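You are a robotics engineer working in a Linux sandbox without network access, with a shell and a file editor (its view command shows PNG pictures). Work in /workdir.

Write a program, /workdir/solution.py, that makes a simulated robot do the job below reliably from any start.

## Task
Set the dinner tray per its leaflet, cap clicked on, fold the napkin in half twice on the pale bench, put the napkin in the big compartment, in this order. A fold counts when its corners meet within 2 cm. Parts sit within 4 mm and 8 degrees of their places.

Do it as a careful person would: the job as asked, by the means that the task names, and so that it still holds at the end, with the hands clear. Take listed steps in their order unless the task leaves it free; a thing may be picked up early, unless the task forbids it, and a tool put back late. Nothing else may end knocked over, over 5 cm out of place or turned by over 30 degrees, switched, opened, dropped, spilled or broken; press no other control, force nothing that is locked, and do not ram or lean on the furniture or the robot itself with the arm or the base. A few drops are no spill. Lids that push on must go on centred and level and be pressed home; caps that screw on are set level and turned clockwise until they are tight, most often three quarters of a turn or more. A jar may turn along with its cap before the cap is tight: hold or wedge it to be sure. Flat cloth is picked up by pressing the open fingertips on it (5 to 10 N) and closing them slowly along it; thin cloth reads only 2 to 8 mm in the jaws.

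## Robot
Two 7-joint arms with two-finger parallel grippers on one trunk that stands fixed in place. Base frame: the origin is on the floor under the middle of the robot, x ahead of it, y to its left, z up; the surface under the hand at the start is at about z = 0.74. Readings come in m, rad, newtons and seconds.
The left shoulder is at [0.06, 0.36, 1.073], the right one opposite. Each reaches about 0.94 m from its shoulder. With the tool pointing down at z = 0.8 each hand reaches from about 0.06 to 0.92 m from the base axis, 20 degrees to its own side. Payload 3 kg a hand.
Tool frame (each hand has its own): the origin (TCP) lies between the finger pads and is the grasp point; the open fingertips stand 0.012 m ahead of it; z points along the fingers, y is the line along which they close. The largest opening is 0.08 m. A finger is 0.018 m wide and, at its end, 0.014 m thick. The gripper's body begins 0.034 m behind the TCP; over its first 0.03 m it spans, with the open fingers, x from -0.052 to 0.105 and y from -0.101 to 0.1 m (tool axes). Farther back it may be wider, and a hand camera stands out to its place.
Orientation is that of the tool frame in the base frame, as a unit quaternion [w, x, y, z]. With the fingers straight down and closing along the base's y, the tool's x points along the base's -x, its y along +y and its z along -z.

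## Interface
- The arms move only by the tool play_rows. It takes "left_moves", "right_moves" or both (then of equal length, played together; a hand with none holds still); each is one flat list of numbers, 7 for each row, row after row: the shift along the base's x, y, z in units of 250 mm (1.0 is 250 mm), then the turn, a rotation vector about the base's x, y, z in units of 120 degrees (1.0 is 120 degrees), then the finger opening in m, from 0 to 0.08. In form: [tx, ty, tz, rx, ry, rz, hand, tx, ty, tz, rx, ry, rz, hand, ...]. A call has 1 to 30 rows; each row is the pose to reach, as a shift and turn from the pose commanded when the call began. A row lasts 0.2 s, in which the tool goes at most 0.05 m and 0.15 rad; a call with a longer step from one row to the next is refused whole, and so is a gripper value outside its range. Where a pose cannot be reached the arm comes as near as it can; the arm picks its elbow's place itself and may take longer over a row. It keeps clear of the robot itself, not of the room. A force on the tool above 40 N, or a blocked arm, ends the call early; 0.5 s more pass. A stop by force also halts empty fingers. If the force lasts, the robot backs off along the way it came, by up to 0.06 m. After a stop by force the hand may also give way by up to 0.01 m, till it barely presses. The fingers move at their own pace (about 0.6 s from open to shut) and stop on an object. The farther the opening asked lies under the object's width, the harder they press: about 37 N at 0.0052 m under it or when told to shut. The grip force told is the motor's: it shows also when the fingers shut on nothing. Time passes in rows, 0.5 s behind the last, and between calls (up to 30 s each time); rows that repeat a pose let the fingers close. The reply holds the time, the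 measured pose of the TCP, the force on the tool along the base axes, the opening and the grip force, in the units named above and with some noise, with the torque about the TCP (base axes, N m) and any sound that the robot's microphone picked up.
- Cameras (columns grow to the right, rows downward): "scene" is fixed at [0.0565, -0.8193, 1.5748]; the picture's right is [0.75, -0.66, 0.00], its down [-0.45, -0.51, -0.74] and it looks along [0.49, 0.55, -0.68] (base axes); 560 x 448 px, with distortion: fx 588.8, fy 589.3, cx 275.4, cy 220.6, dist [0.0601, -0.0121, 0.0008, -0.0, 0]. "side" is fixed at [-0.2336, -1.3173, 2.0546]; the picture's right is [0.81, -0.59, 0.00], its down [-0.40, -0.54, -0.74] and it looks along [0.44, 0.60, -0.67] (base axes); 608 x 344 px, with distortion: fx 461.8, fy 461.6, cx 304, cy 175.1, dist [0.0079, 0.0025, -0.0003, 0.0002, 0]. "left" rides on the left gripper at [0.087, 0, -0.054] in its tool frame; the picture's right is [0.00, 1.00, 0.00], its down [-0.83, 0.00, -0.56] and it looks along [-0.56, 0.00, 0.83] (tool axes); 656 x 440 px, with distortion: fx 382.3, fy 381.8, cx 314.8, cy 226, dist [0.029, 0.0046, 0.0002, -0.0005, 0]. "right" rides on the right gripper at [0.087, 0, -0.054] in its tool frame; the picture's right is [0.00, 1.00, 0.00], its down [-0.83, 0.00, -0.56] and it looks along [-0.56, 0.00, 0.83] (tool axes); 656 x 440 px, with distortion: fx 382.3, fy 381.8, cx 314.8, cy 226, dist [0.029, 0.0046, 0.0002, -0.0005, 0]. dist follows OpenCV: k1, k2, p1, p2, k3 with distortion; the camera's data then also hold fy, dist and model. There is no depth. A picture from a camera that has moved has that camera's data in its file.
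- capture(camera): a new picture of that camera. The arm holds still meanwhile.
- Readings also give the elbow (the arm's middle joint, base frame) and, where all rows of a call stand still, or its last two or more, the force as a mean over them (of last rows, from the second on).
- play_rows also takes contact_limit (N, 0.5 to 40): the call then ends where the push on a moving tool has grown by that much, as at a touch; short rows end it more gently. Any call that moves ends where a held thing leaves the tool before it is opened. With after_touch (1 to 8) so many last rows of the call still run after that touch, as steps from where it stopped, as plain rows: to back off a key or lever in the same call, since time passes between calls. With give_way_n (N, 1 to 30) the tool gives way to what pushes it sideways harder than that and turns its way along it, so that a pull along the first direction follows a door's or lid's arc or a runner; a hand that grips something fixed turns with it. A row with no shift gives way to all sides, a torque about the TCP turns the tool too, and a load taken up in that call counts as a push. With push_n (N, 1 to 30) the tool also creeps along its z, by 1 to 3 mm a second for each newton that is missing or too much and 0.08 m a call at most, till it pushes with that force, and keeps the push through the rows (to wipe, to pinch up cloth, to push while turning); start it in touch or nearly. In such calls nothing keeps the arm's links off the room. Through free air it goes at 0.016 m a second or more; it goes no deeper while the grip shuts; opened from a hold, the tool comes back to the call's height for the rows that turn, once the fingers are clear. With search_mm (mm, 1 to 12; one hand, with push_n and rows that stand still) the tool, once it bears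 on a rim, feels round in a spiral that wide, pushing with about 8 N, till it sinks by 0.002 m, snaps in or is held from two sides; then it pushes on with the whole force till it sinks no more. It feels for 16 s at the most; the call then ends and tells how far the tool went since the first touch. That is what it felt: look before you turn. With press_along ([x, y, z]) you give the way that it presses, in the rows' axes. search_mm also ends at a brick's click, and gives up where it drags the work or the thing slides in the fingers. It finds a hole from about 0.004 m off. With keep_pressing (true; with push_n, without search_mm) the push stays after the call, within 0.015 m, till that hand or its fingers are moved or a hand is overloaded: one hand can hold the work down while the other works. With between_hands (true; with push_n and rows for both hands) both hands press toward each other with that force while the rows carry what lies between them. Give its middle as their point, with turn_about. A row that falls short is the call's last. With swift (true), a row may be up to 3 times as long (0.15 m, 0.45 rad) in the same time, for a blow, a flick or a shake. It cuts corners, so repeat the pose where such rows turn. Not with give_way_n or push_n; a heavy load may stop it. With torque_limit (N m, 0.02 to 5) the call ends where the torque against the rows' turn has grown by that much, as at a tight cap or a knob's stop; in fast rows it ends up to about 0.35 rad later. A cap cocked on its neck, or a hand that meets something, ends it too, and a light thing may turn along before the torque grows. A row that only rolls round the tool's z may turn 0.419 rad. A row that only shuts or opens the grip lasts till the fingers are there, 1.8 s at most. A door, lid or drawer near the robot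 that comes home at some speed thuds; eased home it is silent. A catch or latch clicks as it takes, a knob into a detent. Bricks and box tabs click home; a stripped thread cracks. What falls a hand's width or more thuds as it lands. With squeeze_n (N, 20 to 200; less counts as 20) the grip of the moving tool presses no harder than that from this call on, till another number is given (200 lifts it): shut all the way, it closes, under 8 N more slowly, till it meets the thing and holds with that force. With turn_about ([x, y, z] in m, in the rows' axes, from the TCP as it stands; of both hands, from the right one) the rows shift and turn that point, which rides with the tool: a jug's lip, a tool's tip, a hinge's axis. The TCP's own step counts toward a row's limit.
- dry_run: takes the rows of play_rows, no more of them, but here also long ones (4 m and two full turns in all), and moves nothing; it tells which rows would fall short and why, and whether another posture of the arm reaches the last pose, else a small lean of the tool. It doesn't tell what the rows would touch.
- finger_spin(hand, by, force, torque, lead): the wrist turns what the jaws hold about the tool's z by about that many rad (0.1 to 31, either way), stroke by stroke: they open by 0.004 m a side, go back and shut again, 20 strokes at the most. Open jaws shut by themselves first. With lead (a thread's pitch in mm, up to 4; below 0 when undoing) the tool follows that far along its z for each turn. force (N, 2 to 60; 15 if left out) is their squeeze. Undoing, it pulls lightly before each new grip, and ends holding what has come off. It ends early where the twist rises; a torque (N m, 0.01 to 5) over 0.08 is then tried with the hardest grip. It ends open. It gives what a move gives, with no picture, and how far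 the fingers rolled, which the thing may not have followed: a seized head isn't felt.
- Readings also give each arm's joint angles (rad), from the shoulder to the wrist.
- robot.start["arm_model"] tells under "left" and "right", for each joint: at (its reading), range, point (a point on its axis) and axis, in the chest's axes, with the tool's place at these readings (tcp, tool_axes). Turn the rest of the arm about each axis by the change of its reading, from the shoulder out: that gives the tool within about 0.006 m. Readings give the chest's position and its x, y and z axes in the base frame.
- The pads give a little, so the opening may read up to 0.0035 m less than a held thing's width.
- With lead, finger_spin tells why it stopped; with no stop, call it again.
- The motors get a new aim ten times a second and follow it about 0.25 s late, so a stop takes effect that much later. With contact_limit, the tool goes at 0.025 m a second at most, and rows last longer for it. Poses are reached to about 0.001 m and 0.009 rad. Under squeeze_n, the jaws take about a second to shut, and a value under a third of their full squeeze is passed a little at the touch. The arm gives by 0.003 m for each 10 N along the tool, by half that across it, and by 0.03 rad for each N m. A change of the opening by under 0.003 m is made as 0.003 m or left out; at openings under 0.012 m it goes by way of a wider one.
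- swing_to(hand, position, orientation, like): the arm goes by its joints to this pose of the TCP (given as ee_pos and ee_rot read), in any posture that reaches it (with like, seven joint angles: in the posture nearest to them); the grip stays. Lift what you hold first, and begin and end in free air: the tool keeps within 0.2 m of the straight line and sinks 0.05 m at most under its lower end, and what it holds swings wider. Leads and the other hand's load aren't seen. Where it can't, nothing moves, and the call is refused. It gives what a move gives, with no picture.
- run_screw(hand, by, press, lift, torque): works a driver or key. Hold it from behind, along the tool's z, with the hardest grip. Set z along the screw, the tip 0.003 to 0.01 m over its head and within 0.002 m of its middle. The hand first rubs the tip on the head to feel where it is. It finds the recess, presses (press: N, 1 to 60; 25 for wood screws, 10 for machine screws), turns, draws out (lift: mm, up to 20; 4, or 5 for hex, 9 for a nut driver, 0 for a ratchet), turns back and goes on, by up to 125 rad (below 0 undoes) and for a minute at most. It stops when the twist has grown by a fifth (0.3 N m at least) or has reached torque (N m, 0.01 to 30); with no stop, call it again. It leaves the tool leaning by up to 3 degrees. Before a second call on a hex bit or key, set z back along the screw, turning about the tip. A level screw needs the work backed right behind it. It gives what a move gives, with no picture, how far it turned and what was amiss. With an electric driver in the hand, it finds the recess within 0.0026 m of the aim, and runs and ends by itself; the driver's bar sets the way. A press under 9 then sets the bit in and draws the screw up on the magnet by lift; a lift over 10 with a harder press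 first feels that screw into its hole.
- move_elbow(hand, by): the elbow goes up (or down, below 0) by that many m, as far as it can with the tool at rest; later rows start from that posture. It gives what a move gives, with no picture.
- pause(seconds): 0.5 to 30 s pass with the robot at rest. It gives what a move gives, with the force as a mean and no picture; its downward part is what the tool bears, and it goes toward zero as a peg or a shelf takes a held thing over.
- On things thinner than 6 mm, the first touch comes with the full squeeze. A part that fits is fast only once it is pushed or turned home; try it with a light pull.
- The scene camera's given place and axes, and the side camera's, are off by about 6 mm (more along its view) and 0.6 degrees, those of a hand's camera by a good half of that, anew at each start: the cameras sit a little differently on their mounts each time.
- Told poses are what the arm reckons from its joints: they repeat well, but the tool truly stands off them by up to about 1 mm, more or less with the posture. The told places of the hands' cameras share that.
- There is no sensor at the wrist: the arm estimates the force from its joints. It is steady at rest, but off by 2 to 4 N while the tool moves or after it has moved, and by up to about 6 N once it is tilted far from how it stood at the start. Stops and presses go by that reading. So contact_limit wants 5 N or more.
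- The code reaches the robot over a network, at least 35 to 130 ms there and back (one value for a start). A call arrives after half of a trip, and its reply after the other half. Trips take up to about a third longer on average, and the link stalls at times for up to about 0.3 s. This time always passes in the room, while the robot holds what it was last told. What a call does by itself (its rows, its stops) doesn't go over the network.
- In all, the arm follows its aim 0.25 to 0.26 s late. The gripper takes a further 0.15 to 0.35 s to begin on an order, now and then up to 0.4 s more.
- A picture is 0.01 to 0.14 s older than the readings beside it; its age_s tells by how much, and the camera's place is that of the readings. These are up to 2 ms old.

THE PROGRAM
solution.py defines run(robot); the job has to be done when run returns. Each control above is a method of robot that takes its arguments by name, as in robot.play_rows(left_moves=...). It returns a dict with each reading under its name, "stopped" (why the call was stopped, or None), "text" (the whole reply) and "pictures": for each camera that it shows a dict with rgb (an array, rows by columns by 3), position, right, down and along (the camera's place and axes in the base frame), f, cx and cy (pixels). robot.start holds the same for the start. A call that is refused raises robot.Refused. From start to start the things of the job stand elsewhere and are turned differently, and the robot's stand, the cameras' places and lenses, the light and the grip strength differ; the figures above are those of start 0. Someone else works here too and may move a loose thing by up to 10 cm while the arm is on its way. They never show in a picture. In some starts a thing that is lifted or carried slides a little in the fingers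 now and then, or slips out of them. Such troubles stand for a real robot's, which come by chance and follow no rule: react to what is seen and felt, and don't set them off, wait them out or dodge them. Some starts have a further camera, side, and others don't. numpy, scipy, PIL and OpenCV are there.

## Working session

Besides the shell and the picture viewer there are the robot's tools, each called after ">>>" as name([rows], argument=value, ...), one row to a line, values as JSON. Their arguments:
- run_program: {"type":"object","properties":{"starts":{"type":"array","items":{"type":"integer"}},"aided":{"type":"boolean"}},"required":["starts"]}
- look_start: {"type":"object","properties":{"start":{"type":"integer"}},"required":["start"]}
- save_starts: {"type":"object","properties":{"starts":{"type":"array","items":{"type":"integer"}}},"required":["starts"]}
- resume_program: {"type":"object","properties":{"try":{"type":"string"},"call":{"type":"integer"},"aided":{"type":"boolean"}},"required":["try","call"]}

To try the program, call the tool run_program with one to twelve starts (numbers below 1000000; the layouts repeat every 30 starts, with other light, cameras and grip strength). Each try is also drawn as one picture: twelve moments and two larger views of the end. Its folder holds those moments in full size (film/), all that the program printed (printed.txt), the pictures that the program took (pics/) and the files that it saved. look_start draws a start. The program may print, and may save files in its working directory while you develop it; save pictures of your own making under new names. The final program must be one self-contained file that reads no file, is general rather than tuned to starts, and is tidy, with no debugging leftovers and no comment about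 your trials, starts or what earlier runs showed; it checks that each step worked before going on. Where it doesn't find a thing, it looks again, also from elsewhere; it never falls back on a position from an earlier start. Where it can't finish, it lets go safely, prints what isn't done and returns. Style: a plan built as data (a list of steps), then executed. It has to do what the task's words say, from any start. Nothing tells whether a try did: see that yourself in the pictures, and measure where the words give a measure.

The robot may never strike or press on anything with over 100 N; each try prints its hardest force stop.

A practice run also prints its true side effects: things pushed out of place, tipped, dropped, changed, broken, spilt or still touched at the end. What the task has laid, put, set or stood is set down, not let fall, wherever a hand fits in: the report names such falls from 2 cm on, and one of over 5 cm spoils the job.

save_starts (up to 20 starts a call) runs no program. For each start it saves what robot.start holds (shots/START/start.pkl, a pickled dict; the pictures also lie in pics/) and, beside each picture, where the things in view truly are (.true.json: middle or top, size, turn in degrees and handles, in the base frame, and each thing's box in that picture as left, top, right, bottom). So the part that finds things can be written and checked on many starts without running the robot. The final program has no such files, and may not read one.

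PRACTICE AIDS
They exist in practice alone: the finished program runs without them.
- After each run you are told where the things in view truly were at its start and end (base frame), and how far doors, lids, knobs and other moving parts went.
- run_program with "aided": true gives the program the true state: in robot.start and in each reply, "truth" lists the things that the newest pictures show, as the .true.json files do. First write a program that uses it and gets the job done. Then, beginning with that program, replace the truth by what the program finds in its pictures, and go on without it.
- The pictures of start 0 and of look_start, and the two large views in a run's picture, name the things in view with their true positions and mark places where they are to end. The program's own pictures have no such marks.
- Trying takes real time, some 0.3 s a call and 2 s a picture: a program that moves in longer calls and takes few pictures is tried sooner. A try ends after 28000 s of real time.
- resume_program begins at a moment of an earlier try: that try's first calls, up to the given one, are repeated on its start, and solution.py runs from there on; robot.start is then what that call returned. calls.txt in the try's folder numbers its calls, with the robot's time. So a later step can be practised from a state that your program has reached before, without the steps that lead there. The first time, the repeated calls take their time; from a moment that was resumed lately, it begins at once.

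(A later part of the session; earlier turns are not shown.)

```bash
cd /workdir && cat src/f_job.py src/g_tray.py src/z_plan.py
```

```text
# ---------------------------------------------------------------- what is known of the scene

class Job:
    def __init__(self, robot):
        self.arms = Arms(robot)
        self.mount = {hand: np.zeros(6) for hand in HANDS}
        self.cast = {}
        self.done = set()       # the results that have been checked and still hold
        self.edge = None        # x of the bench's front edge
        self.leaflet = self.tray = self.prep = None         # poses (x, y, yaw)
        self.loose = {part: [] for part in PARTS}           # poses (middle, tilt, yaw) of parts yet to be set
        self.offsets = {}       # for each filled seat, how far its part stands off it
        self.in_vain = []       # poses at which a closer look showed nothing
        self.lost_at = None     # where the right hand was when a step last failed

    def look(self, hand, waypoint=None):
        if waypoint is not None:
            self.arms.travel(**{hand: waypoint})
        picture = self.arms.call("capture", camera=hand)["pictures"][hand]
        if hand not in self.cast:
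            self.cast[hand] = View(picture).colour_cast()
        return View(picture, self.mount[hand], self.cast[hand], self.arms.opening(hand))

    def seat_pose(self, seat):
        """The pose of the part that sits, or is to sit, in a seat."""
        xy = placed(np.add(seat.spot, self.offsets.get(seat, self.offsets.get(seat.under, 0))), self.tray)
        if seat.part is STICK:
            return np.r_[xy, seat.foot + STICK.radius, 90, self.tray[2] + 90]
        return np.r_[xy, seat.foot + seat.part.height / 2, 0, 0]

    def floor(self, xy, margin=0.0):
        """The height of the bench and the trays at these points, with all that is raised widened by a margin."""
        z = np.full(xy.shape[:-1], BENCH)
        for pose, relief in ((self.prep, PREP_RELIEF), (self.tray, TRAY_RELIEF)):
            local = seen_from(xy, pose)
            for middle, size, height, raised in relief:
                z[np.all(np.abs(local - middle) < np.divide(size, 2) + raised * margin, -1)] = height
        return z

    def heights(self, xy, margin, without=None):
        """The same with the leaflet and the parts, but for the one at the pose given."""
        behind, aside = np.moveaxis(seen_from(xy, self.leaflet), -1, 0)
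        facing = np.abs(aside + LEAFLET_WIDTH / 2) < LEAFLET_WIDTH / 2 + margin
        z = np.maximum(self.floor(xy, margin), BENCH + facing * np.minimum((behind + margin) * LEAFLET_RISE, LEAFLET_HEIGHT))
        things = [(part, pose) for part, poses in self.loose.items() for pose in poses if pose is not without]
        for part, pose in things + [(seat.part, self.seat_pose(seat)) for seat in self.offsets]:
            upright, lying = np.abs(heading(pose[3]))
            along, across = np.abs(np.moveaxis(seen_from(xy, pose[[0, 1, 4]]), -1, 0))
            near = np.hypot(np.maximum(along - lying * part.height / 2, 0), across) < part.radius + margin
            z = np.maximum(z, near * (pose[2] + upright * part.height / 2 + lying * part.radius))
        return z

    def lowest(self, xy, yaw, underside, margin, without=None):
        """The lowest TCP height at which an upright hand, with these points as its underside, touches nothing."""
        return np.max(self.heights(placed(underside, (xy[0], xy[1], yaw)), margin, without) - underside[:, 2])


def hand_underside(opening):
    """Points of the fingers, knuckles, body and camera of an upright hand at yaw 0, from its TCP."""
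    boxes = ((-0.010, 0.010, opening / 2 + 0.015, -TIP), (-0.014, 0.014, opening / 2 + 0.024, 0.012),
             (-0.032, 0.032, 0.101, 0.034), (-0.107, 0.0, 0.024, 0.034))
    faces = [np.meshgrid(np.linspace(near, far, math.ceil((far - near) / 0.007) + 1),
                         np.linspace(-half, half, math.ceil(half / 0.0035) + 1), z) for near, far, half, z in boxes]
    return np.concatenate([np.stack(face, -1).reshape(-1, 3) for face in faces])


def let_go(job):
    """Sets down whatever the hands hold, and takes them up."""
    arms = job.arms
    job.lost_at = arms.pos("right")[:2]
    for hand in HANDS:
        if arms.holds(hand):
            arms.move(hand, (at(arms.pos(hand), BENCH + TIP + 0.004),), speed=0.025, contact_limit=6)
            arms.move(hand, (None, None, min(WIDE, arms.opening(hand) + 0.012)))
    for hand in HANDS:
        if arms.pos(hand)[2] < SAFE_HEIGHT - 0.01:
            outward = unit(arms.pos(hand)[:2] - SHOULDER[hand])
            arms.rise(hand, 0.04)
            arms.move(hand, (at(arms.pos(hand)[:2] + 0.01 * outward, SAFE_HEIGHT),))


# ---------------------------------------------------------------- the first look round

AHEAD_OF_RIGHT = ((0.56, -0.50), (0.60, -0.25), (0.60, -0.68), (0.52, 0.0))
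PARKED = {"left": (np.array([0.45, 0.45, 1.08]), down(0), WIDE), "right": (np.array([0.45, -0.55, 1.05]), down(0), WIDE)}


def look_down_on(job, xy, height=0.30, pitch=15.0, turn=0.0):
    """A picture of a spot by the right hand's camera, from as near as that hand gets."""
    away = np.asarray(xy[:2]) - SHOULDER["right"]
    spot = SHOULDER["right"] + unit(away) * np.clip(norm(away), 0.38, 0.66)
    return job.look("right", looking_at(spot, height, np.clip(bearing(away) - 15, 0, 30) + turn, pitch))


def search_tray(job, spots, colour, size, height, pitch):
    """Looks at spot after spot till a tray shows whole; gives its rough pose and the picture."""
    for spot in spots:
        for _ in range(2):
            view = look_down_on(job, spot, height, pitch)
            pose, whole = find_box(view, colour(view), size, TRAY_TOP, spot)
            if whole:
                return pose, view
            if pose is None:
                break
            spot = pose[:2] + np.clip(2 * (pose[:2] - spot), -0.04, 0.04)
    raise Failed("a tray is nowhere to be seen")


def find_dinner_tray(job):
    rough, view = search_tray(job, AHEAD_OF_RIGHT, tray_colour, TRAY_SIZE, 0.45, 34)
    job.tray = fit_tray([view], rough, job.mount["right"], 0)[0]
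    return view


def survey(job):
    """Finds the trays, the bench's edge and the leaflet, and how the right camera sits on its mount."""
    job.arms.travel(left=PARKED["left"])
    views = [find_dinner_tray(job)]
    for yaw, z in ((-60, 0.94), (30, 0.94), (120, 0.94), (120, 0.86), (30, 0.86), (-60, 0.86)):
        job.arms.go({"right": (at(placed((-0.03, 0), job.tray), z), down(yaw))})
        views.append(job.look("right"))
    tray, mount, traced = fit_tray(views, job.tray, np.zeros(6), 1)
    if traced < 0.55:
        raise Failed("the dinner tray did not keep still")
    job.tray, job.mount["right"] = tray, mount
    job.leaflet = job.edge = None
    for y in (-0.2, -0.3, -0.1):
        if job.leaflet is None:
            job.leaflet = find_leaflet(job.look("right", looking_at((0.72, y), 0.40, 0, 8)))
        if job.edge is None:
            job.edge = find_bench_edge(job.look("right", looking_at((0.44, y), 0.30, 0, 34)), y)
    if job.leaflet is None or job.edge is None:
        raise Failed("the leaflet or the bench's edge is not to be seen")
    rough, view = search_tray(job, ((0.47, 0.08), (0.50, -0.12), (0.58, 0.1)), prep_colour, PREP_SIZE, 0.36, 15)
    job.prep = fit_prep_tray(view, rough)
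    note_parts(job, view)
    job.done.add(SURVEYED)


# ---------------------------------------------------------------- setting the tray

# spot: in the tray's frame; foot: height of the part's underside; yaw: of the hand that sets it;
# drop: how far over the seat a chopstick is let go, since the fingers don't fit into the slot
Seat = namedtuple("Seat", "part spot foot yaw under drop", defaults=(None, 0.0))
CUP_SEAT = Seat(CUP, CUP_WELL, TRAY_FLOOR, 90)
DISH_SEAT = Seat(DISH, DISH_WELL, TRAY_FLOOR, 90)
LID_SEAT = Seat(LID, CUP_WELL, 0.811, 0, CUP_SEAT)
FLASK_SEAT = Seat(FLASK, FLASK_WELL, TRAY_FLOOR, 90)
CAP_SEAT = Seat(CAP, FLASK_WELL, 0.806, 90, FLASK_SEAT)
INNER_STICK_SEAT = Seat(STICK, (-0.143, 0.0), SLOT_RIBS, 90, None, 0.003)
OUTER_STICK_SEAT = Seat(STICK, (-0.154, 0.0), SLOT_RIBS, 90, None, 0.0065)
SURVEYED, CLICKED = "surveyed", "clicked"


def lies(pose):
    return pose[3] > 50


def stick_rest(job, pose):
    """The height of a chopstick's middle where it lies on the bench and the trays."""
    along = np.linspace(-STICK.height / 2, STICK.height / 2, 71)
    floor = job.floor(pose[:2] + np.outer(along, heading(pose[4])))
    return np.min(np.max(floor - np.outer(np.linspace(-0.15, 0.15, 61), along), 1)) + STICK.radius


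def parts_in(job, view, part, tilt):
    """The well fitting poses of a part in a picture, other than in filled seats and where it was sought in vain."""
    spot = view.on_plane(view.centre, BENCH)[0]
    grid = grid_round(spot, 0.18, 0.002 if part is STICK else {0: 0.0025, 18: 0.004, 90: 0.0015}[tilt])
    on_bench = grid[grid[..., 0] > job.edge]
    if part is STICK:
        found = find_part(view, part, at(on_bench, PREP_TOP + STICK.radius), tilt)
    elif tilt == 90:
        found = find_lying(view, part, at(grid, job.floor(grid, 0.008) + part.radius))
    else:
        middles = at(on_bench, job.floor(on_bench, part.radius - 0.01) + part.height / 2)
        for seat in (step.result for step in PLAN if isinstance(step.result, Seat) and step.result.part is part):
            pose = job.seat_pose(seat)
            middles = np.r_[middles, at(grid_round(pose, 0.012, 0.002).reshape(-1, 2), pose[2] + tilt * 2e-4)]
        found = find_part(view, part, middles, tilt)
    taken = [job.seat_pose(seat) for seat in job.offsets if seat.part is part]
    fits = []
    for pose, score in found:
        doubted = score < 0.7 and any(apart(part, pose, other) < 0.012 for other in job.in_vain)
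        if score > 0.55 and not doubted and all(apart(part, pose, other) > 0.006 for other in taken):
            fits.append((pose, score))
            taken.append(pose)
    return fits[:(2 if part is STICK else 1) - sum(seat.part is part for seat in job.offsets)]


def note_parts(job, view, wanted=None):
    """Notes where the loose parts are in a picture. The one wanted is also looked for lying or leaning."""
    for part in PARTS:
        if part is not STICK and any(seat.part is part for seat in job.offsets):
            continue
        fits = parts_in(job, view, part, 90 if part is STICK else 0)
        for tilt in ((90, 18) if part in (CUP, FLASK) else (18,)) if part is wanted and part is not STICK else ():
            if not fits or fits[0][1] < 0.65:
                fits = sorted(fits + parts_in(job, view, part, tilt), key=lambda fit: -fit[1])[:1]
        if fits or part is wanted:
            job.loose[part] = [pose for pose, _ in fits]


def locate(job, part):
    """Looks for a part where it was last seen or held, then all over the bench."""
    known = [pose[:2] for pose in job.loose[part][:1]] + ([] if job.lost_at is None else [job.lost_at])
    round_about = [job.prep[:2], (job.prep[:2] + job.tray[:2]) / 2, placed((-0.04, 0.04), job.tray),
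                   placed((0.05, -0.1), job.tray), placed((0.03, -0.14), job.prep), placed((0.0, 0.12), job.prep)]
    for turn in (0, 60):
        for spot in known + round_about:
            view = look_down_on(job, spot, turn=turn)
            note_parts(job, view, part)
            if job.loose[part]:
                return max(job.loose[part], key=lambda pose: pose[0])
    job.in_vain.clear()
    raise Failed(f"the {part.name} is nowhere to be seen")


def close_look(job, part, pose, yaw):
    """A picture from just over a part; a chopstick lies across it, so that both its ends show."""
    if part is STICK:
        return job.look("right", looking_at(pose, 0.22, wrap(pose[4] - 120, 180) + 30, 30))
    if lies(pose):
        return look_down_on(job, pose, 0.25, 34)
    over = job.lowest(pose, yaw, hand_underside(WIDE), 0.012) + 0.012
    return job.look("right", (at(pose, max(over, pose[2] + part.height / 2 + 0.04)), down(yaw), WIDE))


def measure(job, part, pose, yaw):
    """A part's exact pose from a close look; None if it isn't near the pose given."""
    view = close_look(job, part, pose, yaw)
    around = grid_round(pose, 0.009, 0.001).reshape(-1, 2)
    if part is STICK:
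        pose = fit_part(view, part, pose, lean=2.0, reaches=(6, 3, 2))[0]
        level = stick_rest(job, pose)
        pose[:3] = at(view.on_plane(view.project(pose[:3]), level)[0], level)
        fits = [fit_part(view, part, pose, lean=2.0)]
    elif lies(pose):
        fits = find_lying(view, part, at(grid_round(pose, 0.08, 0.001), pose[2]))
    else:
        middles = at(around, pose[2])
        sight = (view.origin - middles) / (view.origin - middles)[:, 2:]
        raised = np.concatenate([(middles + sight * rise)[::2] for rise in (-0.004, 0.001, 0.006)])
        fits = [(found, score + 0.05) for found, score in find_part(view, part, middles, 0)]
        fits += [fit for tilt in (8, 20) for fit in find_part(view, part, raised, tilt) if fit[0][3] > 10]
    pose, score = max(fits, key=lambda fit: fit[1], default=(None, 0))
    return pose if score > (0.45 if part is STICK else 0.55) else None


def grasp_point(part, pose):
    axis = tipped(*pose[3:])[:, 2]
    if part is STICK:
        return pose[:3] + (part.grip - part.radius) * UP
    if lies(pose):
        return pose[:3] + (min(part.grip, 0.6 * part.height) - part.height / 2) * axis + 0.003 * UP
    return pose[:3] + (part.grip - part.height / 2) * axis


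def grasp_yaw(job, part, pose, liked):
    """The yaw nearest to the one liked that leaves the hand room round a part."""
    grasp, underside = grasp_point(part, pose), hand_underside(opening_for(part, pose))
    yaws = sorted(range(-60, 165, 5), key=lambda yaw: abs(yaw - liked))
    if lies(pose):
        yaws = [pose[4]] if part is STICK else [pose[4] + 180, pose[4]]
    yaws = [yaw for yaw, spare in (free_yaw("right", grasp, yaw) for yaw in yaws) if spare > 10 or part is STICK]
    for margin in (0.012, 0.008, 0.005, 0.002) if not lies(pose) else (0.002,):
        for yaw in yaws:
            if job.lowest(grasp, yaw, underside, margin, pose) < grasp[2]:
                return yaw
    return min(yaws, key=lambda yaw: job.lowest(grasp, yaw, underside, 0.002, pose))


def opening_for(part, pose):
    return min(WIDE, 2 * part.radius + 0.02) if lies(pose) and part is not STICK else part.opening


def spot_part(job, seat):
    """Finds a seat's part and measures its pose."""
    part = seat.part
    for _ in range(3):
        rough = locate(job, part)
        pose = measure(job, part, rough, grasp_yaw(job, part, rough, seat.yaw))
        job.loose[part] = [other for other in job.loose[part] if other is not rough]
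        if pose is not None:
            job.loose[part].insert(0, pose)
            return pose
        job.lost_at = rough[:2]
        job.in_vain.append(rough)
    raise Failed(f"the {part.name} does not show from close by")


def take(job, part, pose, liked):
    """Grips a part from above. Gives how much higher than is usual the hand holds it."""
    arms = job.arms
    grasp, yaw, opening = grasp_point(part, pose), grasp_yaw(job, part, pose, liked), opening_for(part, pose)
    start = grasp + (0.045 if lies(pose) else max(0.025, part.height - part.grip + 0.022)) * UP
    if lies(pose):
        arms.travel(right=(start, down(yaw), opening))
    else:
        arms.go({"right": (at(start, max(start[2], arms.pos("right")[2])), down(yaw), opening)}, {"right": (start,)})
    least = job.lowest(grasp, yaw, hand_underside(opening), 0.0, pose) + 0.001 if lies(pose) else 0
    for sink in (0.0, 0.007, 0.014) if part is STICK else (0.0,):
        goal = at(grasp, max(grasp[2] - sink, least))
        arms.move("right", (goal, None, opening), speed=0.025, contact_limit=6)
        short = arms.pos("right")[2] - goal[2]
        if short > (0.012 if lies(pose) and part is not STICK else 0.004):
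            raise Failed(f"the fingers met something beside the {part.name}")
        arms.move("right", *[(None, None, max(0.0, part.width - 0.006))] * 2, squeeze_n=40)
        if arms.holds("right") and abs(arms.opening("right") - part.width) < 0.0035:
            job.loose[part].pop(0)
            return max(0.0, arms.pos("right")[2] - grasp[2] + sink) * lies(pose)
        arms.move("right", (None, None, opening))
    raise Failed(f"the fingers missed the {part.name}")


def carry(job, part, pose, over, xy, yaw):
    """Takes the part in the hand, whose underside is so far below the TCP, low over all things to a spot."""
    arms = job.arms
    start, yaws = arms.pos("right"), (arms.yaw("right"), yaw)
    load = np.concatenate([circle(radius * part.radius, -over, 24)[0] for radius in (0.5, 1.0)])
    if lies(pose):
        load = np.concatenate([load + (x, 0, 0) for x in np.linspace(-0.55, 0.55, 31) * part.height])
    underside, ways = np.concatenate([hand_underside(part.width), load[::3 if lies(pose) else 1]]), []
    lanes = xy[0] + np.array([0.0, 0.03] if part is STICK else [0.07, 0.10, 0.13])
    for bends in [[]] + [[(lane, start[1]), (lane, xy[1])] for lane in lanes]:
        corners = np.array([start[:2], *bends, xy[:2]])
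        way = np.r_[0, np.cumsum(norm(np.diff(corners, axis=0)) + 1e-6)]
        along = np.linspace(0, way[-1], math.ceil(way[-1] / 0.02) + 1)
        track = np.stack([np.interp(along, way, column) for column in corners.T], 1)
        turns = np.interp(along, way[-1] * np.array([0.3, 0.65]), yaws)
        heights = np.array([job.lowest(spot, turn, underside, 0.012) + 0.010 for spot, turn in zip(track, turns)])
        heights[0] = max(heights[0], start[2] + 0.008)
        heights = np.max(ndimage.maximum_filter1d(heights, 3) - 0.6 * np.abs(along[:, None] - along), 1)
        ways.append((np.sum((heights - over - BENCH + 0.01) ** 2) * along[1],
                     [{"right": (at(spot, z), down(turn))} for spot, z, turn in zip(track, heights, turns)]))
    path = min(ways, key=lambda way: way[0])[1]
    width = arms.opening("right")
    arms.go({"right": (start + 0.008 * UP,)}, path[0], speed=0.06)
    arms.go(*path[1:], speed=0.125)
    if not arms.holds("right") or abs(arms.opening("right") - width) > 0.0025:
        raise Failed(f"the {part.name} has slipped")


def set_down(arms, height):
    """Lowers the right hand till what it holds stands, which should be at about this height of the TCP."""
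    here = arms.pos("right")
    if here[2] > height + 0.02:
        arms.go({"right": (at(here, height + 0.015),)}, speed=0.08)
    arms.move("right", (at(here, height - 0.005),), speed=0.025, contact_limit=6)
    return arms.pos("right")[2] - height


def stand_up(job, part, pose):
    """Stands the leaning or lying part in the hand on the free bench; held the wrong way, it is only turned round."""
    arms = job.arms
    from_top = lies(pose) and abs(wrap(arms.yaw("right") - pose[4])) > 90
    spot, grip = placed((-0.03, 0.2), job.tray), min(part.grip, 0.6 * part.height)
    over = part.radius + 0.003 if lies(pose) else part.grip + 0.005
    carry(job, part, pose, over, spot, 90 if from_top else 0)
    if from_top:
        pitch = max(p for p in range(45, 81) if grip + (0.034, -0.035) @ heading(p) > 0.008 or p == 45)
        arms.go({"right": (at(spot, BENCH + grip + 0.02), down(90, pitch))}, speed=0.06, turn_speed=0.5)
        over = np.array([part.radius, grip]) @ heading(pitch)
    set_down(arms, BENCH + over)
    arms.move("right", *[(None, None, min(WIDE, arms.opening("right") + 0.02))] * 3)
    back = arms.pos("right") - arms.rot("right").apply([0, 0, 0.045]) + 0.015 * UP
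    arms.go({"right": (back,)}, {"right": (at(back, SAFE_HEIGHT + 0.03), down(arms.yaw("right")))}, speed=0.1)
    job.lost_at = spot


def press_home(arms):
    """Presses the cap in the hand on till it is heard to click."""
    for options in ({"push_n": 25}, {"push_n": 30, "search_mm": 4}):
        if not arms.snaps:
            arms.move("right", *[(None,)] * 8, **options)


def press_down(arms, pose):
    """Presses a cap that sits on the flask home with the shut fingertips."""
    top = at(pose, pose[2] + CAP.height / 2)
    arms.travel(right=tips_at(top + 0.03 * UP, down(90), 0.0))
    arms.move("right", tips_at(top, down(90)), speed=0.025, contact_limit=6)
    arms.move("right", *[(None,)] * 8, push_n=28)
    arms.rise("right", 0.05)
    arms.snaps += 1


def off_seat(job, seat, pose):
    """How far a part stands off its seat, in the tray's frame; None if it doesn't sit in it."""
    if pose is None:
        return None
    offset, meant = seen_from(pose, job.tray) - seat.spot, job.seat_pose(seat)
    turn = norm(tipped(*pose[3:])[:, 2] - tipped(*meant[3:])[:, 2])
    near = norm(offset / (0.004, 0.0065 if seat.part is STICK else 0.004)) < 1 and abs(pose[2] - meant[2]) < 0.004
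    return offset if near and turn < math.radians(6) else None


def fill_seat(job, seat):
    arms, part = job.arms, seat.part
    for _ in range(3):
        pose = spot_part(job, seat)
        if off_seat(job, seat, pose) is not None:
            if part is CAP:
                press_down(arms, pose)
            return
        raised = take(job, part, pose, seat.yaw)
        if part is STICK or pose[3] < 6:
            break
        stand_up(job, part, pose)
    else:
        raise Failed(f"the {part.name} does not stay upright")
    goal = job.seat_pose(seat)
    carry(job, part, pose, part.grip + raised, goal, seat.yaw + job.tray[2])
    height = seat.foot + part.grip + raised + seat.drop
    arms.snaps = 0
    if set_down(arms, height + 0.005 * (part is STICK)) < 0.012 and part is CAP:
        press_home(arms)
    arms.move("right", (None, None, 0.0125 if part is STICK else arms.opening("right") + 0.014))
    arms.rise("right", 0.06)
    job.lost_at = goal[:2]


def look_at_tray(job):
    """Follows the dinner tray, which stands loose; gives the picture."""
    for _ in range(2):
        view = job.look("right", looking_at(placed((-0.10, 0), job.tray), 0.25, 0, 24))
        job.tray, _, traced = fit_tray([view], job.tray, job.mount["right"], 0)
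        if traced > 0.5:
            return view
        find_dinner_tray(job)
    raise Failed("the dinner tray does not show clearly")


def recheck_seats(job, view, covered=None):
    """Strikes the seats whose parts are neither in this picture nor in one from close by."""
    for seat in reversed(list(job.offsets)):
        if seat is not covered and seat not in [top.under for top in job.offsets]:
            pose, score = fit_part(view, seat.part, job.seat_pose(seat), 0.002)
            if score < 0.4 or off_seat(job, seat, pose) is None:
                pose = measure(job, seat.part, job.seat_pose(seat), seat.yaw + job.tray[2])
            if off_seat(job, seat, pose) is None:
                del job.offsets[seat]
                job.done.discard(seat)


def check_seat(job, seat):
    """Looks whether a seat has been filled, and whether the earlier ones still are."""
    pose = measure(job, seat.part, job.seat_pose(seat), seat.yaw + job.tray[2])
    view = look_at_tray(job)
    recheck_seats(job, view, None if pose is None else seat.under)
    if off_seat(job, seat, pose) is not None and (seat is not CAP_SEAT or job.arms.snaps):
        job.offsets[seat] = off_seat(job, seat, pose)
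        job.loose[seat.part] = [other for other in job.loose[seat.part] if apart(seat.part, other, pose) > 0.006]
        job.lost_at, job.in_vain = None, []
        job.done.add(seat)


# ---------------------------------------------------------------- the plan

# A step acts, and its check then notes in job.done whether the result is there; it may also strike earlier ones.
Step = namedtuple("Step", "what result act check tries")
PLAN = [
    Step("look round", SURVEYED, lambda job, _: survey(job), None, 3),
    Step("stand the tea cup in its well", CUP_SEAT, fill_seat, check_seat, 6),
    Step("stand the dipping dish in its well", DISH_SEAT, fill_seat, check_seat, 6),
    Step("put the lid on the cup", LID_SEAT, fill_seat, check_seat, 6),
    Step("stand the vinegar flask in its well", FLASK_SEAT, fill_seat, check_seat, 6),
    Step("click the cap on the flask", CAP_SEAT, fill_seat, check_seat, 6),
    Step("lay the first chopstick in the slot", INNER_STICK_SEAT, fill_seat, check_seat, 6),
    Step("lay the second chopstick in the slot", OUTER_STICK_SEAT, fill_seat, check_seat, 6),
]


def attempt(job, action, step):
    """Runs a step's act or check; if that fails, the hands let go."""
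    try:
        action(job, step.result)
    except (Failed, job.arms.robot.Refused) as trouble:
        print(f"{step.what}: {trouble}")
        let_go(job)


def run(robot):
    job, tried = Job(robot), Counter()
    while open_steps := [step for step in PLAN if step.result not in job.done]:
        step = open_steps[0]
        if tried[step.what] == step.tries:
            print("Not done:", "; ".join(step.what for step in open_steps))
            return
        tried[step.what] += 1
        attempt(job, step.act, step)
        if step.check:
            attempt(job, step.check, step)
    print("The job is done.")
```

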